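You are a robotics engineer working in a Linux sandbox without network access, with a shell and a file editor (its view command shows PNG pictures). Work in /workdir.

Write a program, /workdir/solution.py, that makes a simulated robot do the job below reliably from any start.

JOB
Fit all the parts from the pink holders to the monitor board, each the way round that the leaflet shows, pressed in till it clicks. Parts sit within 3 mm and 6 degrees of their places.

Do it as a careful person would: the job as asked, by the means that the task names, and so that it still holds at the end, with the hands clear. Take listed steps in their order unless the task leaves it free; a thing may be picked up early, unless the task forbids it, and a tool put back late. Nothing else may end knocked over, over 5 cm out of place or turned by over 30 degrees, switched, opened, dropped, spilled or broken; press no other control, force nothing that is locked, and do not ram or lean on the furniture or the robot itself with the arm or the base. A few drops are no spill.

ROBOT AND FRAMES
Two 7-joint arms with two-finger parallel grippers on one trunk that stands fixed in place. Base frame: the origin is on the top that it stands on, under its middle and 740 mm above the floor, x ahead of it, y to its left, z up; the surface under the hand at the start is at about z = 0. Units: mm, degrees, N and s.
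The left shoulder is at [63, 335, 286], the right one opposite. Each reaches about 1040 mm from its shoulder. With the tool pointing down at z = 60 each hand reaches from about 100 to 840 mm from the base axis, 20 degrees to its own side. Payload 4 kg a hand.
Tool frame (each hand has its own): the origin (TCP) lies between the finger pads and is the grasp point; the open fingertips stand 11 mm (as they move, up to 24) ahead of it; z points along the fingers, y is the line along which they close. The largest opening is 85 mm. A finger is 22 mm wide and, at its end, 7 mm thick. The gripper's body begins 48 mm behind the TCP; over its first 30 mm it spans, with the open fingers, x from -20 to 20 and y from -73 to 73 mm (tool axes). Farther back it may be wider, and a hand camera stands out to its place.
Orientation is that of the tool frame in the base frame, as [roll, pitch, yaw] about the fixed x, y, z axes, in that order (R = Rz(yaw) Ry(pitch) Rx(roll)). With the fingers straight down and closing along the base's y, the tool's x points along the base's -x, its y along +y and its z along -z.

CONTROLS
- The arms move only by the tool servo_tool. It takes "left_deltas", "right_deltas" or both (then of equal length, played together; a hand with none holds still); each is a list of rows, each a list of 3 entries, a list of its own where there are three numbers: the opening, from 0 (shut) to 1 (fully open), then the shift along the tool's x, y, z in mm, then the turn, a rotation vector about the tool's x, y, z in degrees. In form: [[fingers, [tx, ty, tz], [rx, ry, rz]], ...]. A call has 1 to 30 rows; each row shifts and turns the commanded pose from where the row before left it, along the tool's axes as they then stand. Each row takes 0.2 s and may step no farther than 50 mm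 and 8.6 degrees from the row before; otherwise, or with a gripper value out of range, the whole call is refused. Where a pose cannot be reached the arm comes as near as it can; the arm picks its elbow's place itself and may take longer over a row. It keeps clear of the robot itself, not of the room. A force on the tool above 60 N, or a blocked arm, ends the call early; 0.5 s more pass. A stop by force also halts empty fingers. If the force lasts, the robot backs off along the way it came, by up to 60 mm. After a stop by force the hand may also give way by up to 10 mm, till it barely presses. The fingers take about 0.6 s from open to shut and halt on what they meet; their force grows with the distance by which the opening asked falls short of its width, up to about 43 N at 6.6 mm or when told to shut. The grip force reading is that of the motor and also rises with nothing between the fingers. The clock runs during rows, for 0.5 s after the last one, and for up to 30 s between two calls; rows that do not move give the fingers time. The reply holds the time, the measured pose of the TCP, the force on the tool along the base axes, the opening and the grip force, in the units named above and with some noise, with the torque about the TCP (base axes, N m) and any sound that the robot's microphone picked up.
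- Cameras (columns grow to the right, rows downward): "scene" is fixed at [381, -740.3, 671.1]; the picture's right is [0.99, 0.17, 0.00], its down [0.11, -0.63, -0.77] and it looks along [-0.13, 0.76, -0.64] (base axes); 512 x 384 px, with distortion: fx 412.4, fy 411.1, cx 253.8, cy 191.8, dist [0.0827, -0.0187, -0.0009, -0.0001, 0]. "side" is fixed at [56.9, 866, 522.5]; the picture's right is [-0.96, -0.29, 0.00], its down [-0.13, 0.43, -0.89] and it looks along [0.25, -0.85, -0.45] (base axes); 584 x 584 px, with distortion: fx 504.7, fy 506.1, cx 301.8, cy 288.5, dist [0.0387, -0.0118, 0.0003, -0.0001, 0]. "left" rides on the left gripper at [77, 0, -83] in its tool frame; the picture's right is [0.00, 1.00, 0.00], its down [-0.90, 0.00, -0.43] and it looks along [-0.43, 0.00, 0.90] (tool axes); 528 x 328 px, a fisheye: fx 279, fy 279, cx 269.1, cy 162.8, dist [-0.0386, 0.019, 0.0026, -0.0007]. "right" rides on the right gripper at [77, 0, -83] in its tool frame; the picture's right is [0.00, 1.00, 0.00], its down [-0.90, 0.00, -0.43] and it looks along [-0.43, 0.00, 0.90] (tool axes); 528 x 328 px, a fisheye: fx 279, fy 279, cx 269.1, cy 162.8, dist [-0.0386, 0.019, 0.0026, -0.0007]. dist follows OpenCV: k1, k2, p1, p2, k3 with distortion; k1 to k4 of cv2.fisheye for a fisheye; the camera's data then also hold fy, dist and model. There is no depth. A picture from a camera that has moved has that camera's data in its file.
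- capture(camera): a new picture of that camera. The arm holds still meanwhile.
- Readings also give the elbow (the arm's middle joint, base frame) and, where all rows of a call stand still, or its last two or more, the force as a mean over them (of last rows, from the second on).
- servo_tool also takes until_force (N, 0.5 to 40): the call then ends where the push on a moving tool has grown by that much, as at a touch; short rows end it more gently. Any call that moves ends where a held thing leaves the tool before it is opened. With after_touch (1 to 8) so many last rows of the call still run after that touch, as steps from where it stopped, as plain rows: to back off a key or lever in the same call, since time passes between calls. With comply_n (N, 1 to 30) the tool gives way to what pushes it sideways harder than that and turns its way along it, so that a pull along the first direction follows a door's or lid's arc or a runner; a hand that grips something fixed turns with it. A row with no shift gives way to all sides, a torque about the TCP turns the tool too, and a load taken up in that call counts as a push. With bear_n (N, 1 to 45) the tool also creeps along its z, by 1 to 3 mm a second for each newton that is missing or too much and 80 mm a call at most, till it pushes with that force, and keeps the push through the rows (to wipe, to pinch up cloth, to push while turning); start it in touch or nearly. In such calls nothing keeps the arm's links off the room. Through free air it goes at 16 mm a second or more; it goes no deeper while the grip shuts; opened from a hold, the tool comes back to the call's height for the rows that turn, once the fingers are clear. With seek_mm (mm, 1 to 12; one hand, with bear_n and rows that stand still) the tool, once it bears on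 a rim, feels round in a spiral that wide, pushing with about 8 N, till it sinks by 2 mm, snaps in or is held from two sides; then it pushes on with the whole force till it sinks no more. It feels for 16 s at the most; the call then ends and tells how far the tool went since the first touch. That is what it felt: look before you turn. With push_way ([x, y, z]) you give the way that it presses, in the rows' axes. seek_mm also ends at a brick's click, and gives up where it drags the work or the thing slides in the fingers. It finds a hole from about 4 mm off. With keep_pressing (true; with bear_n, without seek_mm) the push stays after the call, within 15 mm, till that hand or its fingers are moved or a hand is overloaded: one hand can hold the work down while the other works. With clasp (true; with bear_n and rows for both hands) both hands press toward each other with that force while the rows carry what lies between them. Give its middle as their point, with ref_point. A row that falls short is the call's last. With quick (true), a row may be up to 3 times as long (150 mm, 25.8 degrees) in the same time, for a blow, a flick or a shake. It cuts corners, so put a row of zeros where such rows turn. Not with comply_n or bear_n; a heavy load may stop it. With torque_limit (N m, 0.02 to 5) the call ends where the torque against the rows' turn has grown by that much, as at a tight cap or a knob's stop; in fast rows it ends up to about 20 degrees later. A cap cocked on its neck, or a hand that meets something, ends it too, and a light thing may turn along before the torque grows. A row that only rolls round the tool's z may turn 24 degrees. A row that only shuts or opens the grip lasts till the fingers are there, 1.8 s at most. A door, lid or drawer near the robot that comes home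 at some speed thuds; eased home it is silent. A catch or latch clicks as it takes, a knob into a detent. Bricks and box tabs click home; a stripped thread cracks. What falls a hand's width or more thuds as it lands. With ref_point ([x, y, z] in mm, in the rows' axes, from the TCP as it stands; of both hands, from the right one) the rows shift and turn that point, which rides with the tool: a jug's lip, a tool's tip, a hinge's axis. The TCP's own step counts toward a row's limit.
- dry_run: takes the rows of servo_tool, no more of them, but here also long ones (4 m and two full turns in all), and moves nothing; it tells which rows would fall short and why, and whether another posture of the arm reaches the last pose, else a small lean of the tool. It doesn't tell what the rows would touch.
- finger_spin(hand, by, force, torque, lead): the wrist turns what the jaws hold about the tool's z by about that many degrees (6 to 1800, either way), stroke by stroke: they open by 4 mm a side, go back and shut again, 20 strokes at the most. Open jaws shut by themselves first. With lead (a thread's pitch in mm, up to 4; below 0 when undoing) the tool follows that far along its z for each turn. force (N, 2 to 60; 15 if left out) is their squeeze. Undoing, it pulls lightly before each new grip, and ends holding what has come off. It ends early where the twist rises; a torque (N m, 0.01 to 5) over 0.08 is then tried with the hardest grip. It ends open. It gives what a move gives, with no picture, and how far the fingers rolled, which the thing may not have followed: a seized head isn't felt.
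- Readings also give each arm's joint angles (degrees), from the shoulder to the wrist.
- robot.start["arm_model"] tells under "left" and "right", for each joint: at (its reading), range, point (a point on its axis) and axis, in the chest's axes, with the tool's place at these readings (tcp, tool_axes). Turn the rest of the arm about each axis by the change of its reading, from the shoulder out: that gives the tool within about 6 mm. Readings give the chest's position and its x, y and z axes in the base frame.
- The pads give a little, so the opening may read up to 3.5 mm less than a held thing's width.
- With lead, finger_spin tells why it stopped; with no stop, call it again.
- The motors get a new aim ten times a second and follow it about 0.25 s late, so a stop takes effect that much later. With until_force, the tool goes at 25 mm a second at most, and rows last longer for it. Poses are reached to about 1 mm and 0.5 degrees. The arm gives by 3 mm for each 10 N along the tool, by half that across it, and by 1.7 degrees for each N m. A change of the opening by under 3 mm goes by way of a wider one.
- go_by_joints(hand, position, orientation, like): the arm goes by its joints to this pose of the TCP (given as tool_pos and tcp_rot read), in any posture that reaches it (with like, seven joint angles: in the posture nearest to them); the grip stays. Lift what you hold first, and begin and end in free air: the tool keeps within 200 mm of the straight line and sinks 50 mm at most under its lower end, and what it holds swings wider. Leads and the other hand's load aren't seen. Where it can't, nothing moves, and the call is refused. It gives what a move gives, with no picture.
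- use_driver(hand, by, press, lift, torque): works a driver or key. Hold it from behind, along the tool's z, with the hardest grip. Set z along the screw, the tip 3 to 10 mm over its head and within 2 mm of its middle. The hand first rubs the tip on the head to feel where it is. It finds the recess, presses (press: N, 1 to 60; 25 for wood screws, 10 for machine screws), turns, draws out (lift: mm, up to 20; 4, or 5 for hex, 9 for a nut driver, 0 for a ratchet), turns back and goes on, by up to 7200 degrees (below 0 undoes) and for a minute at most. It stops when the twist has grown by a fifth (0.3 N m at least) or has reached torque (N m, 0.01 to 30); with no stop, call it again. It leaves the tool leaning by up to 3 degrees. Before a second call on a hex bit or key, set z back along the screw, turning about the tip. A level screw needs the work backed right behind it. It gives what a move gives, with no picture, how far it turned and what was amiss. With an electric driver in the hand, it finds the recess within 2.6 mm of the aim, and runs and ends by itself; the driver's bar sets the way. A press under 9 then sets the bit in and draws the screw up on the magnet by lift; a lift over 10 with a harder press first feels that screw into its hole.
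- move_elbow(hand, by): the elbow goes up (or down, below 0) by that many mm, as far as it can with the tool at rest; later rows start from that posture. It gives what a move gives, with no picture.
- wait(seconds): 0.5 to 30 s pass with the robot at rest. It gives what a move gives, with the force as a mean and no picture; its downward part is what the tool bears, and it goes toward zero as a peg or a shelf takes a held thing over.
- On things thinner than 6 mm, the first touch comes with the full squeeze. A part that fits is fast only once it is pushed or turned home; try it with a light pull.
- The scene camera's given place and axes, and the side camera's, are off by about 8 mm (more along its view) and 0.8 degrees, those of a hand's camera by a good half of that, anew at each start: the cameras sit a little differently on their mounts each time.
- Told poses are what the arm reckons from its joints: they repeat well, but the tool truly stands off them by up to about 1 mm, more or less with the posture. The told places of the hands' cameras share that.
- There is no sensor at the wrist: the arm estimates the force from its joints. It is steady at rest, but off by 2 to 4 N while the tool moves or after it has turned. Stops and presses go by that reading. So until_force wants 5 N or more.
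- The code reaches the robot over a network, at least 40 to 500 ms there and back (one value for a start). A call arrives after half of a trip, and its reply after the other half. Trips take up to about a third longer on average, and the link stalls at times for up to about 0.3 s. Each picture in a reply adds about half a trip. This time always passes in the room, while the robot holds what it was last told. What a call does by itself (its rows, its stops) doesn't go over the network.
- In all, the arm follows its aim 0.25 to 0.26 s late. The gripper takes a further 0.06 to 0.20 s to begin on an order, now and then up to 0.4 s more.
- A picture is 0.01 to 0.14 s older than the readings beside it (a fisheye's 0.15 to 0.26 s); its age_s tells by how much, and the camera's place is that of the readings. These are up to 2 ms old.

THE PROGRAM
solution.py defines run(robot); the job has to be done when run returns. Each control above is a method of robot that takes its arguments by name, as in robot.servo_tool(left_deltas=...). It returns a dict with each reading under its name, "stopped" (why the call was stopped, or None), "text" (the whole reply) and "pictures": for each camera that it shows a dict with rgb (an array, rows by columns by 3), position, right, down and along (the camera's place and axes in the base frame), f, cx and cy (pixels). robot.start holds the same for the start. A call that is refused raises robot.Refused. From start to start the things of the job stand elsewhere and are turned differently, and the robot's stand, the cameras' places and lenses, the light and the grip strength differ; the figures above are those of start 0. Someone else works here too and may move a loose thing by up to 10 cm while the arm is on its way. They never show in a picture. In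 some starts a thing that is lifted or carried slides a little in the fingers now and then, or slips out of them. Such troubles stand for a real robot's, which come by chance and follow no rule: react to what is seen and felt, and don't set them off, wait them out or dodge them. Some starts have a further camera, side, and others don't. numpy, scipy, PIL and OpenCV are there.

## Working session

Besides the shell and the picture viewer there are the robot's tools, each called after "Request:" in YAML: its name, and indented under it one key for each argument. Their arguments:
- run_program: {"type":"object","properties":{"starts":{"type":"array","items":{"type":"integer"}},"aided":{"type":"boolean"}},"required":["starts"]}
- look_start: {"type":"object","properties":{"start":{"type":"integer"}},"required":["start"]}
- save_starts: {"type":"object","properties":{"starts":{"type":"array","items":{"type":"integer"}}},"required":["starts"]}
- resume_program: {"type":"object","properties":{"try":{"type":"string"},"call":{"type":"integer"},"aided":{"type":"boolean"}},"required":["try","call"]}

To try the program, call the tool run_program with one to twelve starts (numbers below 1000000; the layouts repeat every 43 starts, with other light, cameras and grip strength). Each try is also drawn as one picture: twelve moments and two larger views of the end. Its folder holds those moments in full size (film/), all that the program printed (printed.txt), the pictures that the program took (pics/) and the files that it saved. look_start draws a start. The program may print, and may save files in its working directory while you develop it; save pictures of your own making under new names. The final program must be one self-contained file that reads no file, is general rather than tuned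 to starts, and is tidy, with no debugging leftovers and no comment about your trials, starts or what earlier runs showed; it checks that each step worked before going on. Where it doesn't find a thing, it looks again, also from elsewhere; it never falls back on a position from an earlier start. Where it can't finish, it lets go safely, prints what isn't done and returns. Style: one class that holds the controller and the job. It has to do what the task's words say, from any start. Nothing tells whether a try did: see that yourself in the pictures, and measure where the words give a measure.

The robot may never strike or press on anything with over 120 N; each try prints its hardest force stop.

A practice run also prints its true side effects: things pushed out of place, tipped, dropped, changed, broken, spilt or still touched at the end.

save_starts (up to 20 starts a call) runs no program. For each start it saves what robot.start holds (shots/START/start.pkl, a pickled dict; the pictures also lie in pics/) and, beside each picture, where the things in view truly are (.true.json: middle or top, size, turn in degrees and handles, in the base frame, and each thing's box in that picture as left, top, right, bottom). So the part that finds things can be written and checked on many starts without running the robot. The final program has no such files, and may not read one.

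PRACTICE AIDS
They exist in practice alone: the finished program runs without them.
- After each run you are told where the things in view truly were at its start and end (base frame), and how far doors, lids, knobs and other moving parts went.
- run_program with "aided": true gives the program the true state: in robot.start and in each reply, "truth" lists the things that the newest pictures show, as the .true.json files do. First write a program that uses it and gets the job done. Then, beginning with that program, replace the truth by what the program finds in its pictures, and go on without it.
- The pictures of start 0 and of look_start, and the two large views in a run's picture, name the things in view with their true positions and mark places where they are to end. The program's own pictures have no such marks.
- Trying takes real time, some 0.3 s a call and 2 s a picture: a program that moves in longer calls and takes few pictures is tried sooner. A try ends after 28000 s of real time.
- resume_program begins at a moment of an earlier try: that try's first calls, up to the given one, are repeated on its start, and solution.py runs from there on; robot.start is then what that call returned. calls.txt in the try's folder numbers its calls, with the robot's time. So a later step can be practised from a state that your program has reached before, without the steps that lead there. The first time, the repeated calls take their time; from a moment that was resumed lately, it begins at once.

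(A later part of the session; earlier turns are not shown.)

```bash
cd /workdir; grep -v " go_by" runs/015_start30/out.txt | cut -c1-220 | head -150
```

```text
[0] ===== 0 card real 1 s
[3]     servo l  t 6.8 [473.0, 613.7, 301.9] F [-0.4, 0.9, -0.2] op 85.1 0.0 [-0.39, 0.85, -0.42]   
[49]    calibrate [ 0.3 -1.3 -3.1] [-0.3 -0.2  0. ] board [354.5  54.5] n 9 1.8s
[64]    calibrate [-1.1  0.7 -5.5] [-0.1  0.4  0.2] board [355.5  54.8] n 9 2.0s
[64]    refit_board [355.6  54.5  -0.2] [-0.1, 0.38, 0.09] 0.5s
[64]    fit_part display q 0.84 e 0.68 [285.7 396.7   9.4] yaw -179.1 tilt 0 | err [-0.3 -0.3 -0.6] yaw -179.0 tilt 0 0.6s
[64]    spot_part display q 0.84 e 0.68 [285.7 396.7   9.4] yaw -179.1 tilt 0 | err [-0.3 -0.3 -0.6] yaw -179.0 tilt 0 1.8s
[64]    fit_part controller q 1.03 e 0.61 [465.6 409.    8.8] yaw -102.2 tilt 0 | err [ 0.6 -0.  -0.2] yaw -102.0 tilt 0 0.4s
[64]    spot_part controller q 1.03 e 0.61 [465.6 409.    8.8] yaw -102.2 tilt 0 | err [ 0.6 -0.  -0.2] yaw -102.0 tilt 0 1.6s
[64]    fit_part card q 0.98 e 0.78 [ 432.8 -218.1   25.7] yaw 85.8 tilt 2 | err [-0.2 -0.1 -0.3] yaw 86.0 tilt 0 0.6s
[64]    spot_part card q 0.98 e 0.78 [ 432.8 -218.1   25.7] yaw 85.8 tilt 2 | err [-0.2 -0.1 -0.3] yaw 86.0 tilt 0 2.7s
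[64]    fit_part card q 0.28 e 0.19 [430.4 488.1  18.2] yaw 173.9 tilt 0 | err [ 98.4 174.1  -7.8] yaw -88.0 tilt 0 0.2s
[64]    fit_part card q 0.84 e 0.67 [ 370.5 -213.8   25.3] yaw -93.8 tilt 0 | err [-0.5  0.2 -0.7] yaw -94.0 tilt 0 0.7s
[64]    spot_part card q 0.84 e 0.67 [ 370.5 -213.8   25.3] yaw -93.8 tilt 0 | err [-0.5  0.2 -0.7] yaw -94.0 tilt 0 2.9s
[64]    fit_part card q 0.28 e 0.19 [430.4 488.1  18.2] yaw 173.9 tilt 0 | err [ 98.4 174.1  -7.8] yaw -88.0 tilt 0 0.2s
[64]    fit_part card q 0.91 e 0.72 [332.3 312.7  25.3] yaw -89.3 tilt 0 | err [ 0.3 -1.3 -0.7] yaw -88.0 tilt 0 0.6s
[64]    spot_part card q 0.91 e 0.72 [332.3 312.7  25.3] yaw -89.3 tilt 0 | err [ 0.3 -1.3 -0.7] yaw -88.0 tilt 0 2.8s
[64]    survey leaflet [520.   54.9] holders [array([363.8, 274.1]), array([ 345.8, -171.8])] parts 5 105.8s
[73]    fit_part card q 0.87 e 0.67 [ 433.  -218.    25.2] yaw 86.0 tilt 0 | err [ 0.  -0.  -0.8] yaw 86.0 tilt 0 0.6s
[73]    track card q 0.99 e 0.69 [ 371.2 -213.5   25.2] yaw -94.5 tilt 1 | err [ 0.2  0.5 -0.8] yaw -94.0 tilt 0 moved [-0.4  0.6 -0. ] [-0.5  0.4 -0.7] 0.1s
[73]    choose_grip direct True right cost 0.6 w 8 lean 0.0 tilts 0 0 open 22.0 tip [-0.  0. 25.] to [361.6  48.5  17.6] 0.2s
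[76]     servo r  t 193.3 [180.0, -599.8, 320.1] F [-0.1, -0.8, 0.1] op 22.1 0.0 [-0.17, -0.94, 0.23]   
[79]    track card q 0.81 e 0.56 [ 431.9 -218.7   25.2] yaw 86.2 tilt 0 | err [-1.1 -0.7 -0.8] yaw 86.0 tilt 0 moved [-0.7  1.1  0. ] [-0.   0.   0.2] 0.0s
[80]     servo r {'until_force': 7} t 199.3 [431.6, -219.3, 86.0] F [0.6, 2.2, -0.2] op 22.1 0.0   
[81]     servo r {'until_force': 7} t 201.3 [432.1, -218.2, 56.7] F [-0.8, -0.8, -0.3] op 22.1 0.0   
[82]     servo r  t 203.1 [432.1, -218.2, 56.7] F [-0.9, -0.8, -0.1] op 8.0 18.6 [-0.9, -0.78, -0.12]   
[83]     servo r  t 205.7 [431.6, -218.1, 117.2] F [-0.5, -0.8, 0.2] op 8.0 18.8 [-0.16, -0.99, 0.31]   
[86]    track card q 0.66 e 0.58 [361.7  47.9  85.5] yaw -90.0 tilt 0 | err [ 0.7 -0.1  0.5] yaw -90.0 tilt 0 moved [ 0.4 -0.1  0.4] [-0.2  0.6  0.1] 0.1s
[86]    refit_board [354.7  55.    0.6] [-0.23, -0.29, 0.11] 0.1s
[87]     servo r {'until_force': 7} t 217.2 [360.7, 49.1, 79.6] F [-0.4, 1.0, -0.4] op 8.0 19.1   
[88]     servo r  t 218.8 [360.6, 49.1, 79.5] F [-0.1, 0.7, -0.5] op 8.0 18.5 [-0.18, 0.86, -0.45]   
[90]    track card q 0.60 e 0.58 [361.1  48.9  48.8] yaw -90.2 tilt 0 | err [ 0.1 -0.1 -0.2] yaw -90.0 tilt 0 moved [0.1 0.3 0.4] [-0.1 -0.3 -0.2] 0.1s
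[90]    refit_board [355.1  54.9   0.7] [-0.29, -0.25, 0.16] 0.1s
[91]     servo r  t 221.2 [360.4, 49.4, 77.1] F [-0.2, 0.4, -0.8] op 8.0 19.3 [-0.14, 0.46, -0.81]   
[91]    seated [360.7  49.3  67.3] off [-0.3  0.1  9.8] [-0.4  0.   0.1]
[92]     servo r {'until_force': 6} t 223.4 [361.0, 49.9, 74.5] F [-0.9, 1.1, 0.9] op 8.0 18.9  row 8 (right hand): the force on the tool changed by as much as was asked; the  
[93]     servo r {'bear_n': 14, 'seek_mm': 3, 'push_way': [0.01, -0.01, 1.0]} t 226.1 [361.1, 51.2, 66.5] F [0.9, 2.7, 0.4] op 8.0 19.3 [-0.95, 1.91, 6.51] [0.1, 1.4, -7.9] HEARD snap row 3 (right hand): it sank and bear
[93]    press True off [ 0.4  1.9 -0.8] 3.8s
[94]     servo r  t 227.8 [361.1, 51.2, 66.5] F [0.5, 2.2, -0.4] op 22.1 0.1 [0.62, 2.33, -0.17]   
[95]     servo r  t 229.5 [361.4, 50.7, 91.5] F [-1.2, 2.5, -1.4] op 22.1 0.2 [-1.2, 2.57, -1.68]   
[95] ===== 1 card real 151 s
[96]     servo r  t 232.3 [361.2, 51.2, 91.2] F [-0.8, 2.4, -0.7] op 85.1 0.0 [-0.88, 2.28, -0.76]   
[105]    fit_part card q 0.91 e 0.69 [ 370.3 -214.1   25.3] yaw -94.2 tilt 0 | err [ 0.3 -0.1 -0.7] yaw -94.0 tilt 0 0.6s
[105]    choose_grip direct True right cost 1.1 w 8 lean 0.0 tilts 0 0 open 22.0 tip [-0.  0. 31.] to [333.1  48.9  17.6] 0.3s
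[106]     servo r  t 245.0 [263.2, -177.8, 111.1] F [1.3, 0.7, 0.2] op 22.1 0.1 [1.23, 0.66, 0.22]   
[109]    track card q 0.84 e 0.59 [ 370.5 -213.9   25.3] yaw -94.3 tilt 0 | err [ 0.5  0.1 -0.7] yaw -94.0 tilt 0 moved [-0.2  0.1  0. ] [-0.   0.  -0.1] 0.1s
[110]     servo r {'until_force': 7} t 249.9 [370.2, -213.9, 91.7] F [0.5, -0.1, -0.1] op 22.1 0.0   
[111]     servo r {'until_force': 7} t 251.8 [370.8, -214.0, 63.1] F [1.5, 0.5, 1.8] op 22.1 0.1   
[112]     servo r  t 254.0 [370.4, -214.1, 62.9] F [1.0, 0.2, 1.3] op 8.0 19.4 [1.14, 0.25, 1.34]   
[113]     servo r  t 256.3 [370.2, -213.9, 122.6] F [2.2, 1.5, -1.4] op 8.0 19.0 [2.06, 1.48, -1.17]   
[116]    track card q 0.71 e 0.61 [333.   48.6  85.4] yaw -90.0 tilt 0 | err [ 0.  -0.4 -0.6] yaw -90.0 tilt 1 moved [0.3 0.  0.3] [-0.2 -0.3 -0.1] 0.1s
[116]    refit_board [354.7  55.    0.8] [0.02, -0.16, 0.17] 0.1s
[117]     servo r {'until_force': 7} t 263.2 [332.1, 48.6, 86.2] F [-1.1, -0.4, -0.8] op 8.0 19.2   
[118]     servo r  t 264.7 [332.1, 48.7, 86.4] F [-1.1, -0.2, -1.0] op 8.0 18.8 [-1.04, -0.36, -0.99]   
[120]    track card q 0.57 e 0.52 [332.7  49.6  49.2] yaw -90.0 tilt 0 | err [0.7 0.6 0.2] yaw -90.0 tilt 0 moved [-0.7  0.3  0.1] [ 0.   0.3 -0.3] 0.1s
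[120]    refit_board [355.   55.3   0.3] [-0.27, -0.25, 0.12] 0.1s
[121]     servo r  t 267.2 [333.1, 48.7, 82.5] F [-0.6, -0.5, -0.9] op 8.0 19.5 [-0.62, -0.77, -0.64]   
[121]    seated [332.6  48.7  73.5] off [0.5 0.  9. ] [-0.1  0.3 -0.1]
[122]     servo r {'until_force': 6} t 269.0 [333.3, 48.6, 80.6] F [-0.3, -0.1, 0.9] op 8.0 18.8  row 6 (right hand): the force on the tool changed by as much as was asked; the  
[123]     servo r {'bear_n': 14, 'seek_mm': 3, 'push_way': [0.01, -0.0, 1.0]} t 272.6 [334.0, 50.3, 72.5] F [0.2, -0.5, 1.9] op 8.0 18.8 [-0.8, -0.48, 6.99] [0.5, 1.4, -7.9] HEARD snap row 3 (right hand): it sank and bea
[123]    press True off [ 1.4  1.6 -1. ] 5.0s
[124]     servo r  t 274.5 [334.0, 50.3, 72.5] F [0.1, -0.3, 1.0] op 22.1 0.0 [0.08, -0.45, 1.12]   
[125]     servo r  t 276.1 [334.3, 49.9, 91.6] F [0.9, 0.4, 0.1] op 22.1 0.1 [1.1, 0.33, 0.25]   
[125] ===== 2 card real 187 s
[126]     servo r  t 278.8 [334.2, 49.9, 91.3] F [1.2, 0.7, 0.2] op 85.1 0.1 [1.17, 0.68, 0.35]   
[135]    fit_part card q 1.01 e 0.73 [331.3 313.4  25.3] yaw -88.1 tilt 0 | err [-0.7 -0.6 -0.7] yaw -88.0 tilt 0 0.7s
[135]    choose_grip direct True left cost 1.3 w 8 lean 0.0 tilts 0 0 open 22.0 tip [-0.  0. 31.] to [305.   49.2  17.6] 0.4s
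[138]     servo l  t 297.1 [180.1, 600.1, 319.9] F [-2.2, -1.5, -0.3] op 22.4 0.0 [-2.35, -1.55, -0.41]   
[141]    track card q 0.96 e 0.71 [332.2 313.2  25.3] yaw -88.9 tilt 0 | err [ 0.2 -0.8 -0.7] yaw -88.0 tilt 0 moved [ 0.2  0.8 -0. ] [ 0.   0.  -0.9] 0.1s
[142]     servo l {'until_force': 7} t 302.6 [332.3, 313.0, 93.0] F [-0.1, 0.4, -1.1] op 22.4 0.1   
[143]     servo l {'until_force': 7} t 304.7 [331.7, 313.5, 61.4] F [0.3, -0.2, 1.1] op 22.4 0.0   
[144]     servo l  t 306.5 [331.8, 313.4, 61.4] F [1.2, 0.2, 1.0] op 8.0 10.3 [0.92, 0.08, 1.1]   
[145]     servo l  t 308.8 [331.9, 313.2, 121.9] F [0.9, -0.2, 0.5] op 8.0 10.2 [0.91, -0.25, 0.45]   
[148]    track card q 0.70 e 0.61 [305.3  48.7  85.4] yaw -90.4 tilt 0 | err [ 0.3 -0.3 -0.6] yaw -90.0 tilt 0 moved [0.2 0.2 0.3] [ 0.1 -0.3 -0.4] 0.1s
[148]    refit_board [355.6  55.   -0. ] [-0.08, 0.24, 0.05] 0.1s
[149]     servo l {'until_force': 7} t 316.1 [305.2, 49.8, 83.4] F [1.0, -0.3, 0.7] op 8.0 10.5   
[150]     servo l  t 322.5 [305.2, 49.7, 83.6] F [0.9, 0.2, 0.6] op 8.0 9.6 [1.0, -0.06, 0.42]   
[152]    track card q 0.69 e 0.65 [305.6  49.5  48. ] yaw -89.5 tilt 1 | err [ 0.6 -0.5 -0. ] yaw -90.0 tilt 0 moved [-0.2 -0.2  0.2] [-0.2 -0.4  0.4] 0.1s
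[152]    refit_board [355.2  55.1  -0.1] [-0.27, 0.25, 0.02] 0.1s
[153]     servo l  t 325.0 [304.7, 49.0, 81.0] F [-0.6, -0.7, 0.3] op 8.0 9.8 [-0.19, -0.48, 0.08]   
[153]    seated [304.9  48.9  71.6] off [-0.2  0.1  9.4] [ 0.2  0.1 -0. ]
[154]     servo l {'until_force': 6} t 326.7 [305.4, 48.2, 79.2] F [0.0, 0.7, 1.1] op 8.0 10.2  row 6 (left hand): the force on the tool changed by as much as was asked; the c 
[155]     servo l {'bear_n': 14, 'seek_mm': 3, 'push_way': [-0.01, 0.0, 1.0]} t 342.5 [305.0, 50.5, 41.5] F [1.8, -0.9, -1.3] op 7.0 7.8 [0.97, 0.5, 8.29] [-0.2, 2.2, -37.4] HEARD snap row 3 (left hand): it sank and bear
[155]    press True off [  0.1   1.6 -30.1] 23.0s
[156]     servo l  t 344.4 [305.1, 50.5, 42.6] F [0.3, -0.1, 0.1] op 21.8 0.1 [0.72, -0.38, -0.3]   
[157]     servo l  t 346.5 [306.1, 50.8, 91.5] F [1.7, 0.2, -0.9] op 21.8 0.1 [1.68, 0.2, -0.87]   
[157] ===== 3 display real 250 s
[158]     servo l  t 349.4 [306.0, 51.0, 91.3] F [1.7, 0.0, -0.7] op 85.1 0.0 [1.75, -0.05, -0.58]   
[167]    fit_part display q 1.31 e 0.76 [286.4 396.4   9.3] yaw -179.1 tilt 0 | err [ 0.4 -0.6 -0.7] yaw -179.0 tilt 0 0.6s
[167]    choose_grip direct True left cost 1.3 w 36 lean -7.5 tilts 7 8 open 50.0 tip [0.7 0.  3.8] to [399.2 115.2  17.6] 0.2s
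[168]     servo l  t 365.0 [309.4, 285.6, 94.7] F [3.4, 0.8, 0.1] op 49.9 0.1 [3.38, 0.67, 0.1]   
[171]    track display q 1.32 e 0.73 [286.1 396.6   9.3] yaw -179.1 tilt 0 | err [ 0.1 -0.4 -0.7] yaw -179.0 tilt 0 moved [ 0.4 -0.2  0. ] [ 0.   0.  -0.1] 0.1s
[172]     servo l {'until_force': 7} t 377.4 [287.5, 397.2, 57.4] F [-1.0, 0.5, 0.1] op 49.9 0.1   
[173]     servo l {'until_force': 7} t 379.6 [288.7, 396.1, 26.6] F [1.4, -0.3, -0.6] op 49.9 0.0   
[174]     servo l  t 381.6 [288.7, 396.1, 26.7] F [1.3, -0.5, -0.8] op 35.8 9.3 [1.41, -0.54, -0.67]   
[175]     servo l  t 384.1 [289.2, 395.9, 93.8] F [-0.2, 0.6, -1.5] op 35.8 9.3 [-0.1, 0.31, -1.04]   
[178]    track display q 1.15 e 0.64 [400.3 114.5  76.6] yaw -90.0 tilt 1 | err [ 0.3 -0.5  0.6] yaw -90.0 tilt 1 moved [0.4 1.2 0.5] [ 0.5 -0.4 -0.1] 0.2s
[178]    refit_board [355.7  54.5  -1.1] [0.46, 0.24, 0.06] 0.1s
[179]     servo l {'until_force': 7} t 394.6 [398.6, 118.0, 55.7] F [-0.1, 0.6, 1.6] op 35.8 9.1   
[180]     servo l  t 396.3 [398.6, 118.0, 55.7] F [-0.2, 0.4, 1.2] op 35.8 18.3 [-0.17, 0.37, 1.22]   
[182]    track display q 1.11 e 0.62 [399.  115.2  39.3] yaw -89.9 tilt 1 | err [-0.   0.2  0.3] yaw -90.0 tilt 0 moved [-0.1 -0.1  0.5] [ 0.6  0.5 -0. ] 0.2s
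[182]    refit_board [355.5  54.1  -0.7] [0.57, -0.05, 0.09] 0.1s
[183]     servo l  t 398.9 [399.2, 116.4, 52.2] F [-0.5, -0.8, 1.6] op 35.8 18.3 [-0.59, -0.67, 1.92]   
[183]    seated [399.  117.1  43. ] off [ 0.2 -0.7  9.2] [ 0.3 -0.2 -0.1]
[184]     servo l {'until_force': 6} t 400.6 [399.4, 117.3, 50.9] F [0.7, -0.1, 0.6] op 35.8 18.0  row 6 (left hand): the force on the tool changed by as much as was asked; the c 
[185]     servo l {'bear_n': 14, 'seek_mm': 3, 'push_way': [0.13, 0.02, 0.99]} t 406.1 [399.4, 118.3, 44.5] F [0.2, -0.3, -0.8] op 35.8 17.7 [-0.88, 1.33, 7.55] [-0.2, 0.7, -5.9] HEARD snap row 3 (left hand): it sank and
[185]    press True off [0.4 1.2 1.5] 6.8s
[186]     servo l  t 407.9 [399.4, 118.3, 44.5] F [-0.1, -0.5, -0.8] op 49.9 0.1 [-0.18, -0.5, -0.66]   
[187]     servo l  t 410.0 [400.4, 118.3, 90.7] F [0.1, 0.1, -1.6] op 49.9 0.1 [0.09, 0.15, -1.6]   
[187] ===== 4 controller real 294 s
[188]     servo l  t 412.7 [400.3, 118.3, 90.5] F [0.4, 0.3, -1.5] op 84.8 0.0 [0.53, 0.49, -1.53]   
[197]    fit_part controller q 1.27 e 0.66 [465.7 409.2   8.8] yaw -102.0 tilt 0 | err [ 0.7  0.2 -0.2] yaw -102.0 tilt 0 0.3s
[197]    choose_grip direct True left cost 1.4 w 28 lean 0.0 tilts 0 0 open 42.0 tip [0.  0.  5.1] to [351.4 126.   17.6] 0.3s
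[198]     servo l  t 424.8 [472.0, 428.0, 94.9] F [0.3, -0.8, 0.4] op 41.9 0.0 [0.24, -0.67, 0.36]   
[201]    track controller q 1.19 e 0.61 [465.8 408.6   8.8] yaw -101.6 tilt 0 | err [ 0.8 -0.4 -0.2] yaw -102.0 tilt 0 moved [0.5 0.2 0. ] [-0.  -0.   0.4] 0.1s
[202]     servo l {'until_force': 7} t 429.3 [465.2, 408.8, 59.5] F [1.2, -0.5, -0.1] op 41.9 0.0   
[203]     servo l {'until_force': 7} t 431.4 [466.6, 408.8, 28.4] F [-1.3, -1.0, -0.9] op 41.9 0.0   
[204]     servo l  t 433.4 [466.3, 408.8, 28.4] F [-1.6, 0.2, -1.0] op 28.2 9.3 [-1.41, -0.01, -1.02]   
[205]     servo l  t 435.9 [466.4, 408.4, 95.7] F [-0.9, -0.9, -1.2] op 28.2 9.1 [-1.06, -0.84, -1.23]   
[208]    track controller q 0.97 e 0.47 [352.5 125.8  75.4] yaw -90.5 tilt 1 | err [ 0.5 -0.2 -0.6] yaw -90.0 tilt 0 moved [0.2 1.  0. ] [-0.5 -0.8 -0.6] 0.1s
[208]    refit_board [355.6  54.5  -0.2] [0.05, 0.56, -0.09] 0.1s
[209]     servo l {'until_force': 7} t 443.4 [350.7, 127.0, 58.2] F [0.7, 0.5, -0.6] op 28.2 9.5   
[210]     servo l  t 445.2 [350.7, 127.0, 58.2] F [1.1, 0.6, -0.7] op 28.2 22.9 [0.93, 0.43, -0.54]   
[212]    track controller q 0.99 e 0.49 [351.6 127.   38.8] yaw -90.2 tilt 1 | err [ 0.6  0.  -0.2] yaw -90.0 tilt 1 moved [-0.3  0.1  0.1] [-0.1 -0.8 -0.3] 0.2s
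[212]    refit_board [355.5  54.8   0.7] [-0.1, -0.17, 0.03] 0.1s
[213]     servo l  t 447.7 [350.7, 125.6, 56.1] F [0.1, -0.2, -0.5] op 28.2 22.6 [0.19, -0.14, -0.5]   
[213]    seated [350.7 126.5  46.3] off [ 0.  -0.9  9.8] [-0.2  0.1 -0.3]
[214]     servo l {'until_force': 6} t 450.0 [350.6, 126.2, 52.1] F [-0.4, -0.4, 1.0] op 28.2 22.6  row 8 (left hand): the force on the tool changed by as much as was asked; the c 
[215]     servo l {'bear_n': 14, 'seek_mm': 3, 'push_way': [-0.03, -0.02, 1.0]} t 453.7 [350.6, 126.6, 46.4] F [0.9, 0.3, 0.5] op 28.2 23.0 [-1.32, 0.23, 8.05] [0.2, 0.3, -5.2] HEARD snap row 3 (left hand): it sank and b
[215]    press True off [-0.1  0.1  0.1] 5.9s
[216]     servo l  t 455.5 [350.6, 126.6, 46.4] F [0.6, -0.5, 0.1] op 35.5 0.0 [0.57, -0.36, 0.19]   
[217]     servo l  t 457.6 [350.0, 126.4, 91.1] F [-0.6, -1.1, -0.6] op 35.8 0.0 [-0.65, -1.14, -0.5]   
[218] !! All parts are fitted.
[218] real 329 s
```

View /workdir/runs/015_start30/film.png

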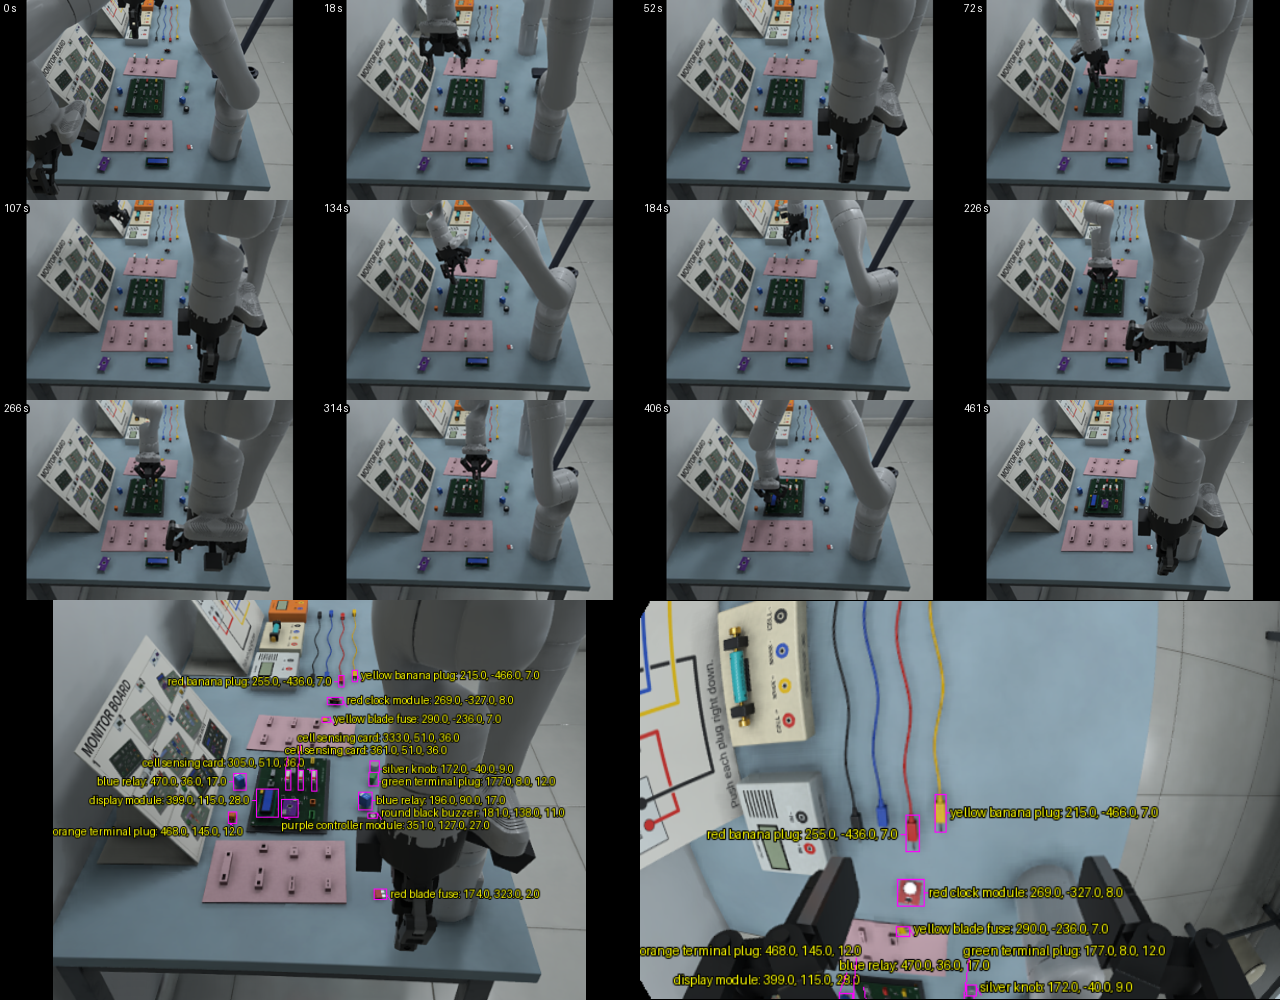

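```bash
cd /workdir && wc -l src/* tools/* && ls runs | tail -5
```

```text
      128 src/a_models.py
      142 src/b_geometry.py
       83 src/c_hand.py
      342 src/d_vision.py
      194 src/e_survey.py
      302 src/f_plan.py
      481 src/g_job.py
       72 tools/ba.py
       82 tools/base.py
        8 tools/build.py
        2 tools/cal11.pkl
       43 tools/calrun.py
        4 tools/cals.pkl
       15 tools/comp.py
       11 tools/crops.py
       58 tools/dev.py
      129 tools/exp_show.py
       41 tools/fitboard.py
       56 tools/fits.pkl
       21 tools/geo.py
       15 tools/lst.py
       10 tools/mont.py
   272407 tools/sv22.pkl
   237492 tools/sv26.pkl
   237993 tools/sv29.pkl
   244803 tools/sv5.pkl
       12 tools/t_a.py
       22 tools/t_cal.py
       11 tools/t_fg.py
       12 tools/t_fk.py
       17 tools/t_lf.py
       26 tools/t_plan.py
       14 tools/t_pose.py
        4 tools/t_show.py
       24 tools/t_sp.py
       27 tools/t_sv.py
       84 tools/tail.py
        7 tools/truths.py
        9 tools/up.py
        5 tools/w22.pkl
       11 tools/w26.pkl
        8 tools/w29.pkl
        9 tools/w5.pkl
   995236 total
014_start22
014_start26
014_start29
014_start5
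015_start30
```

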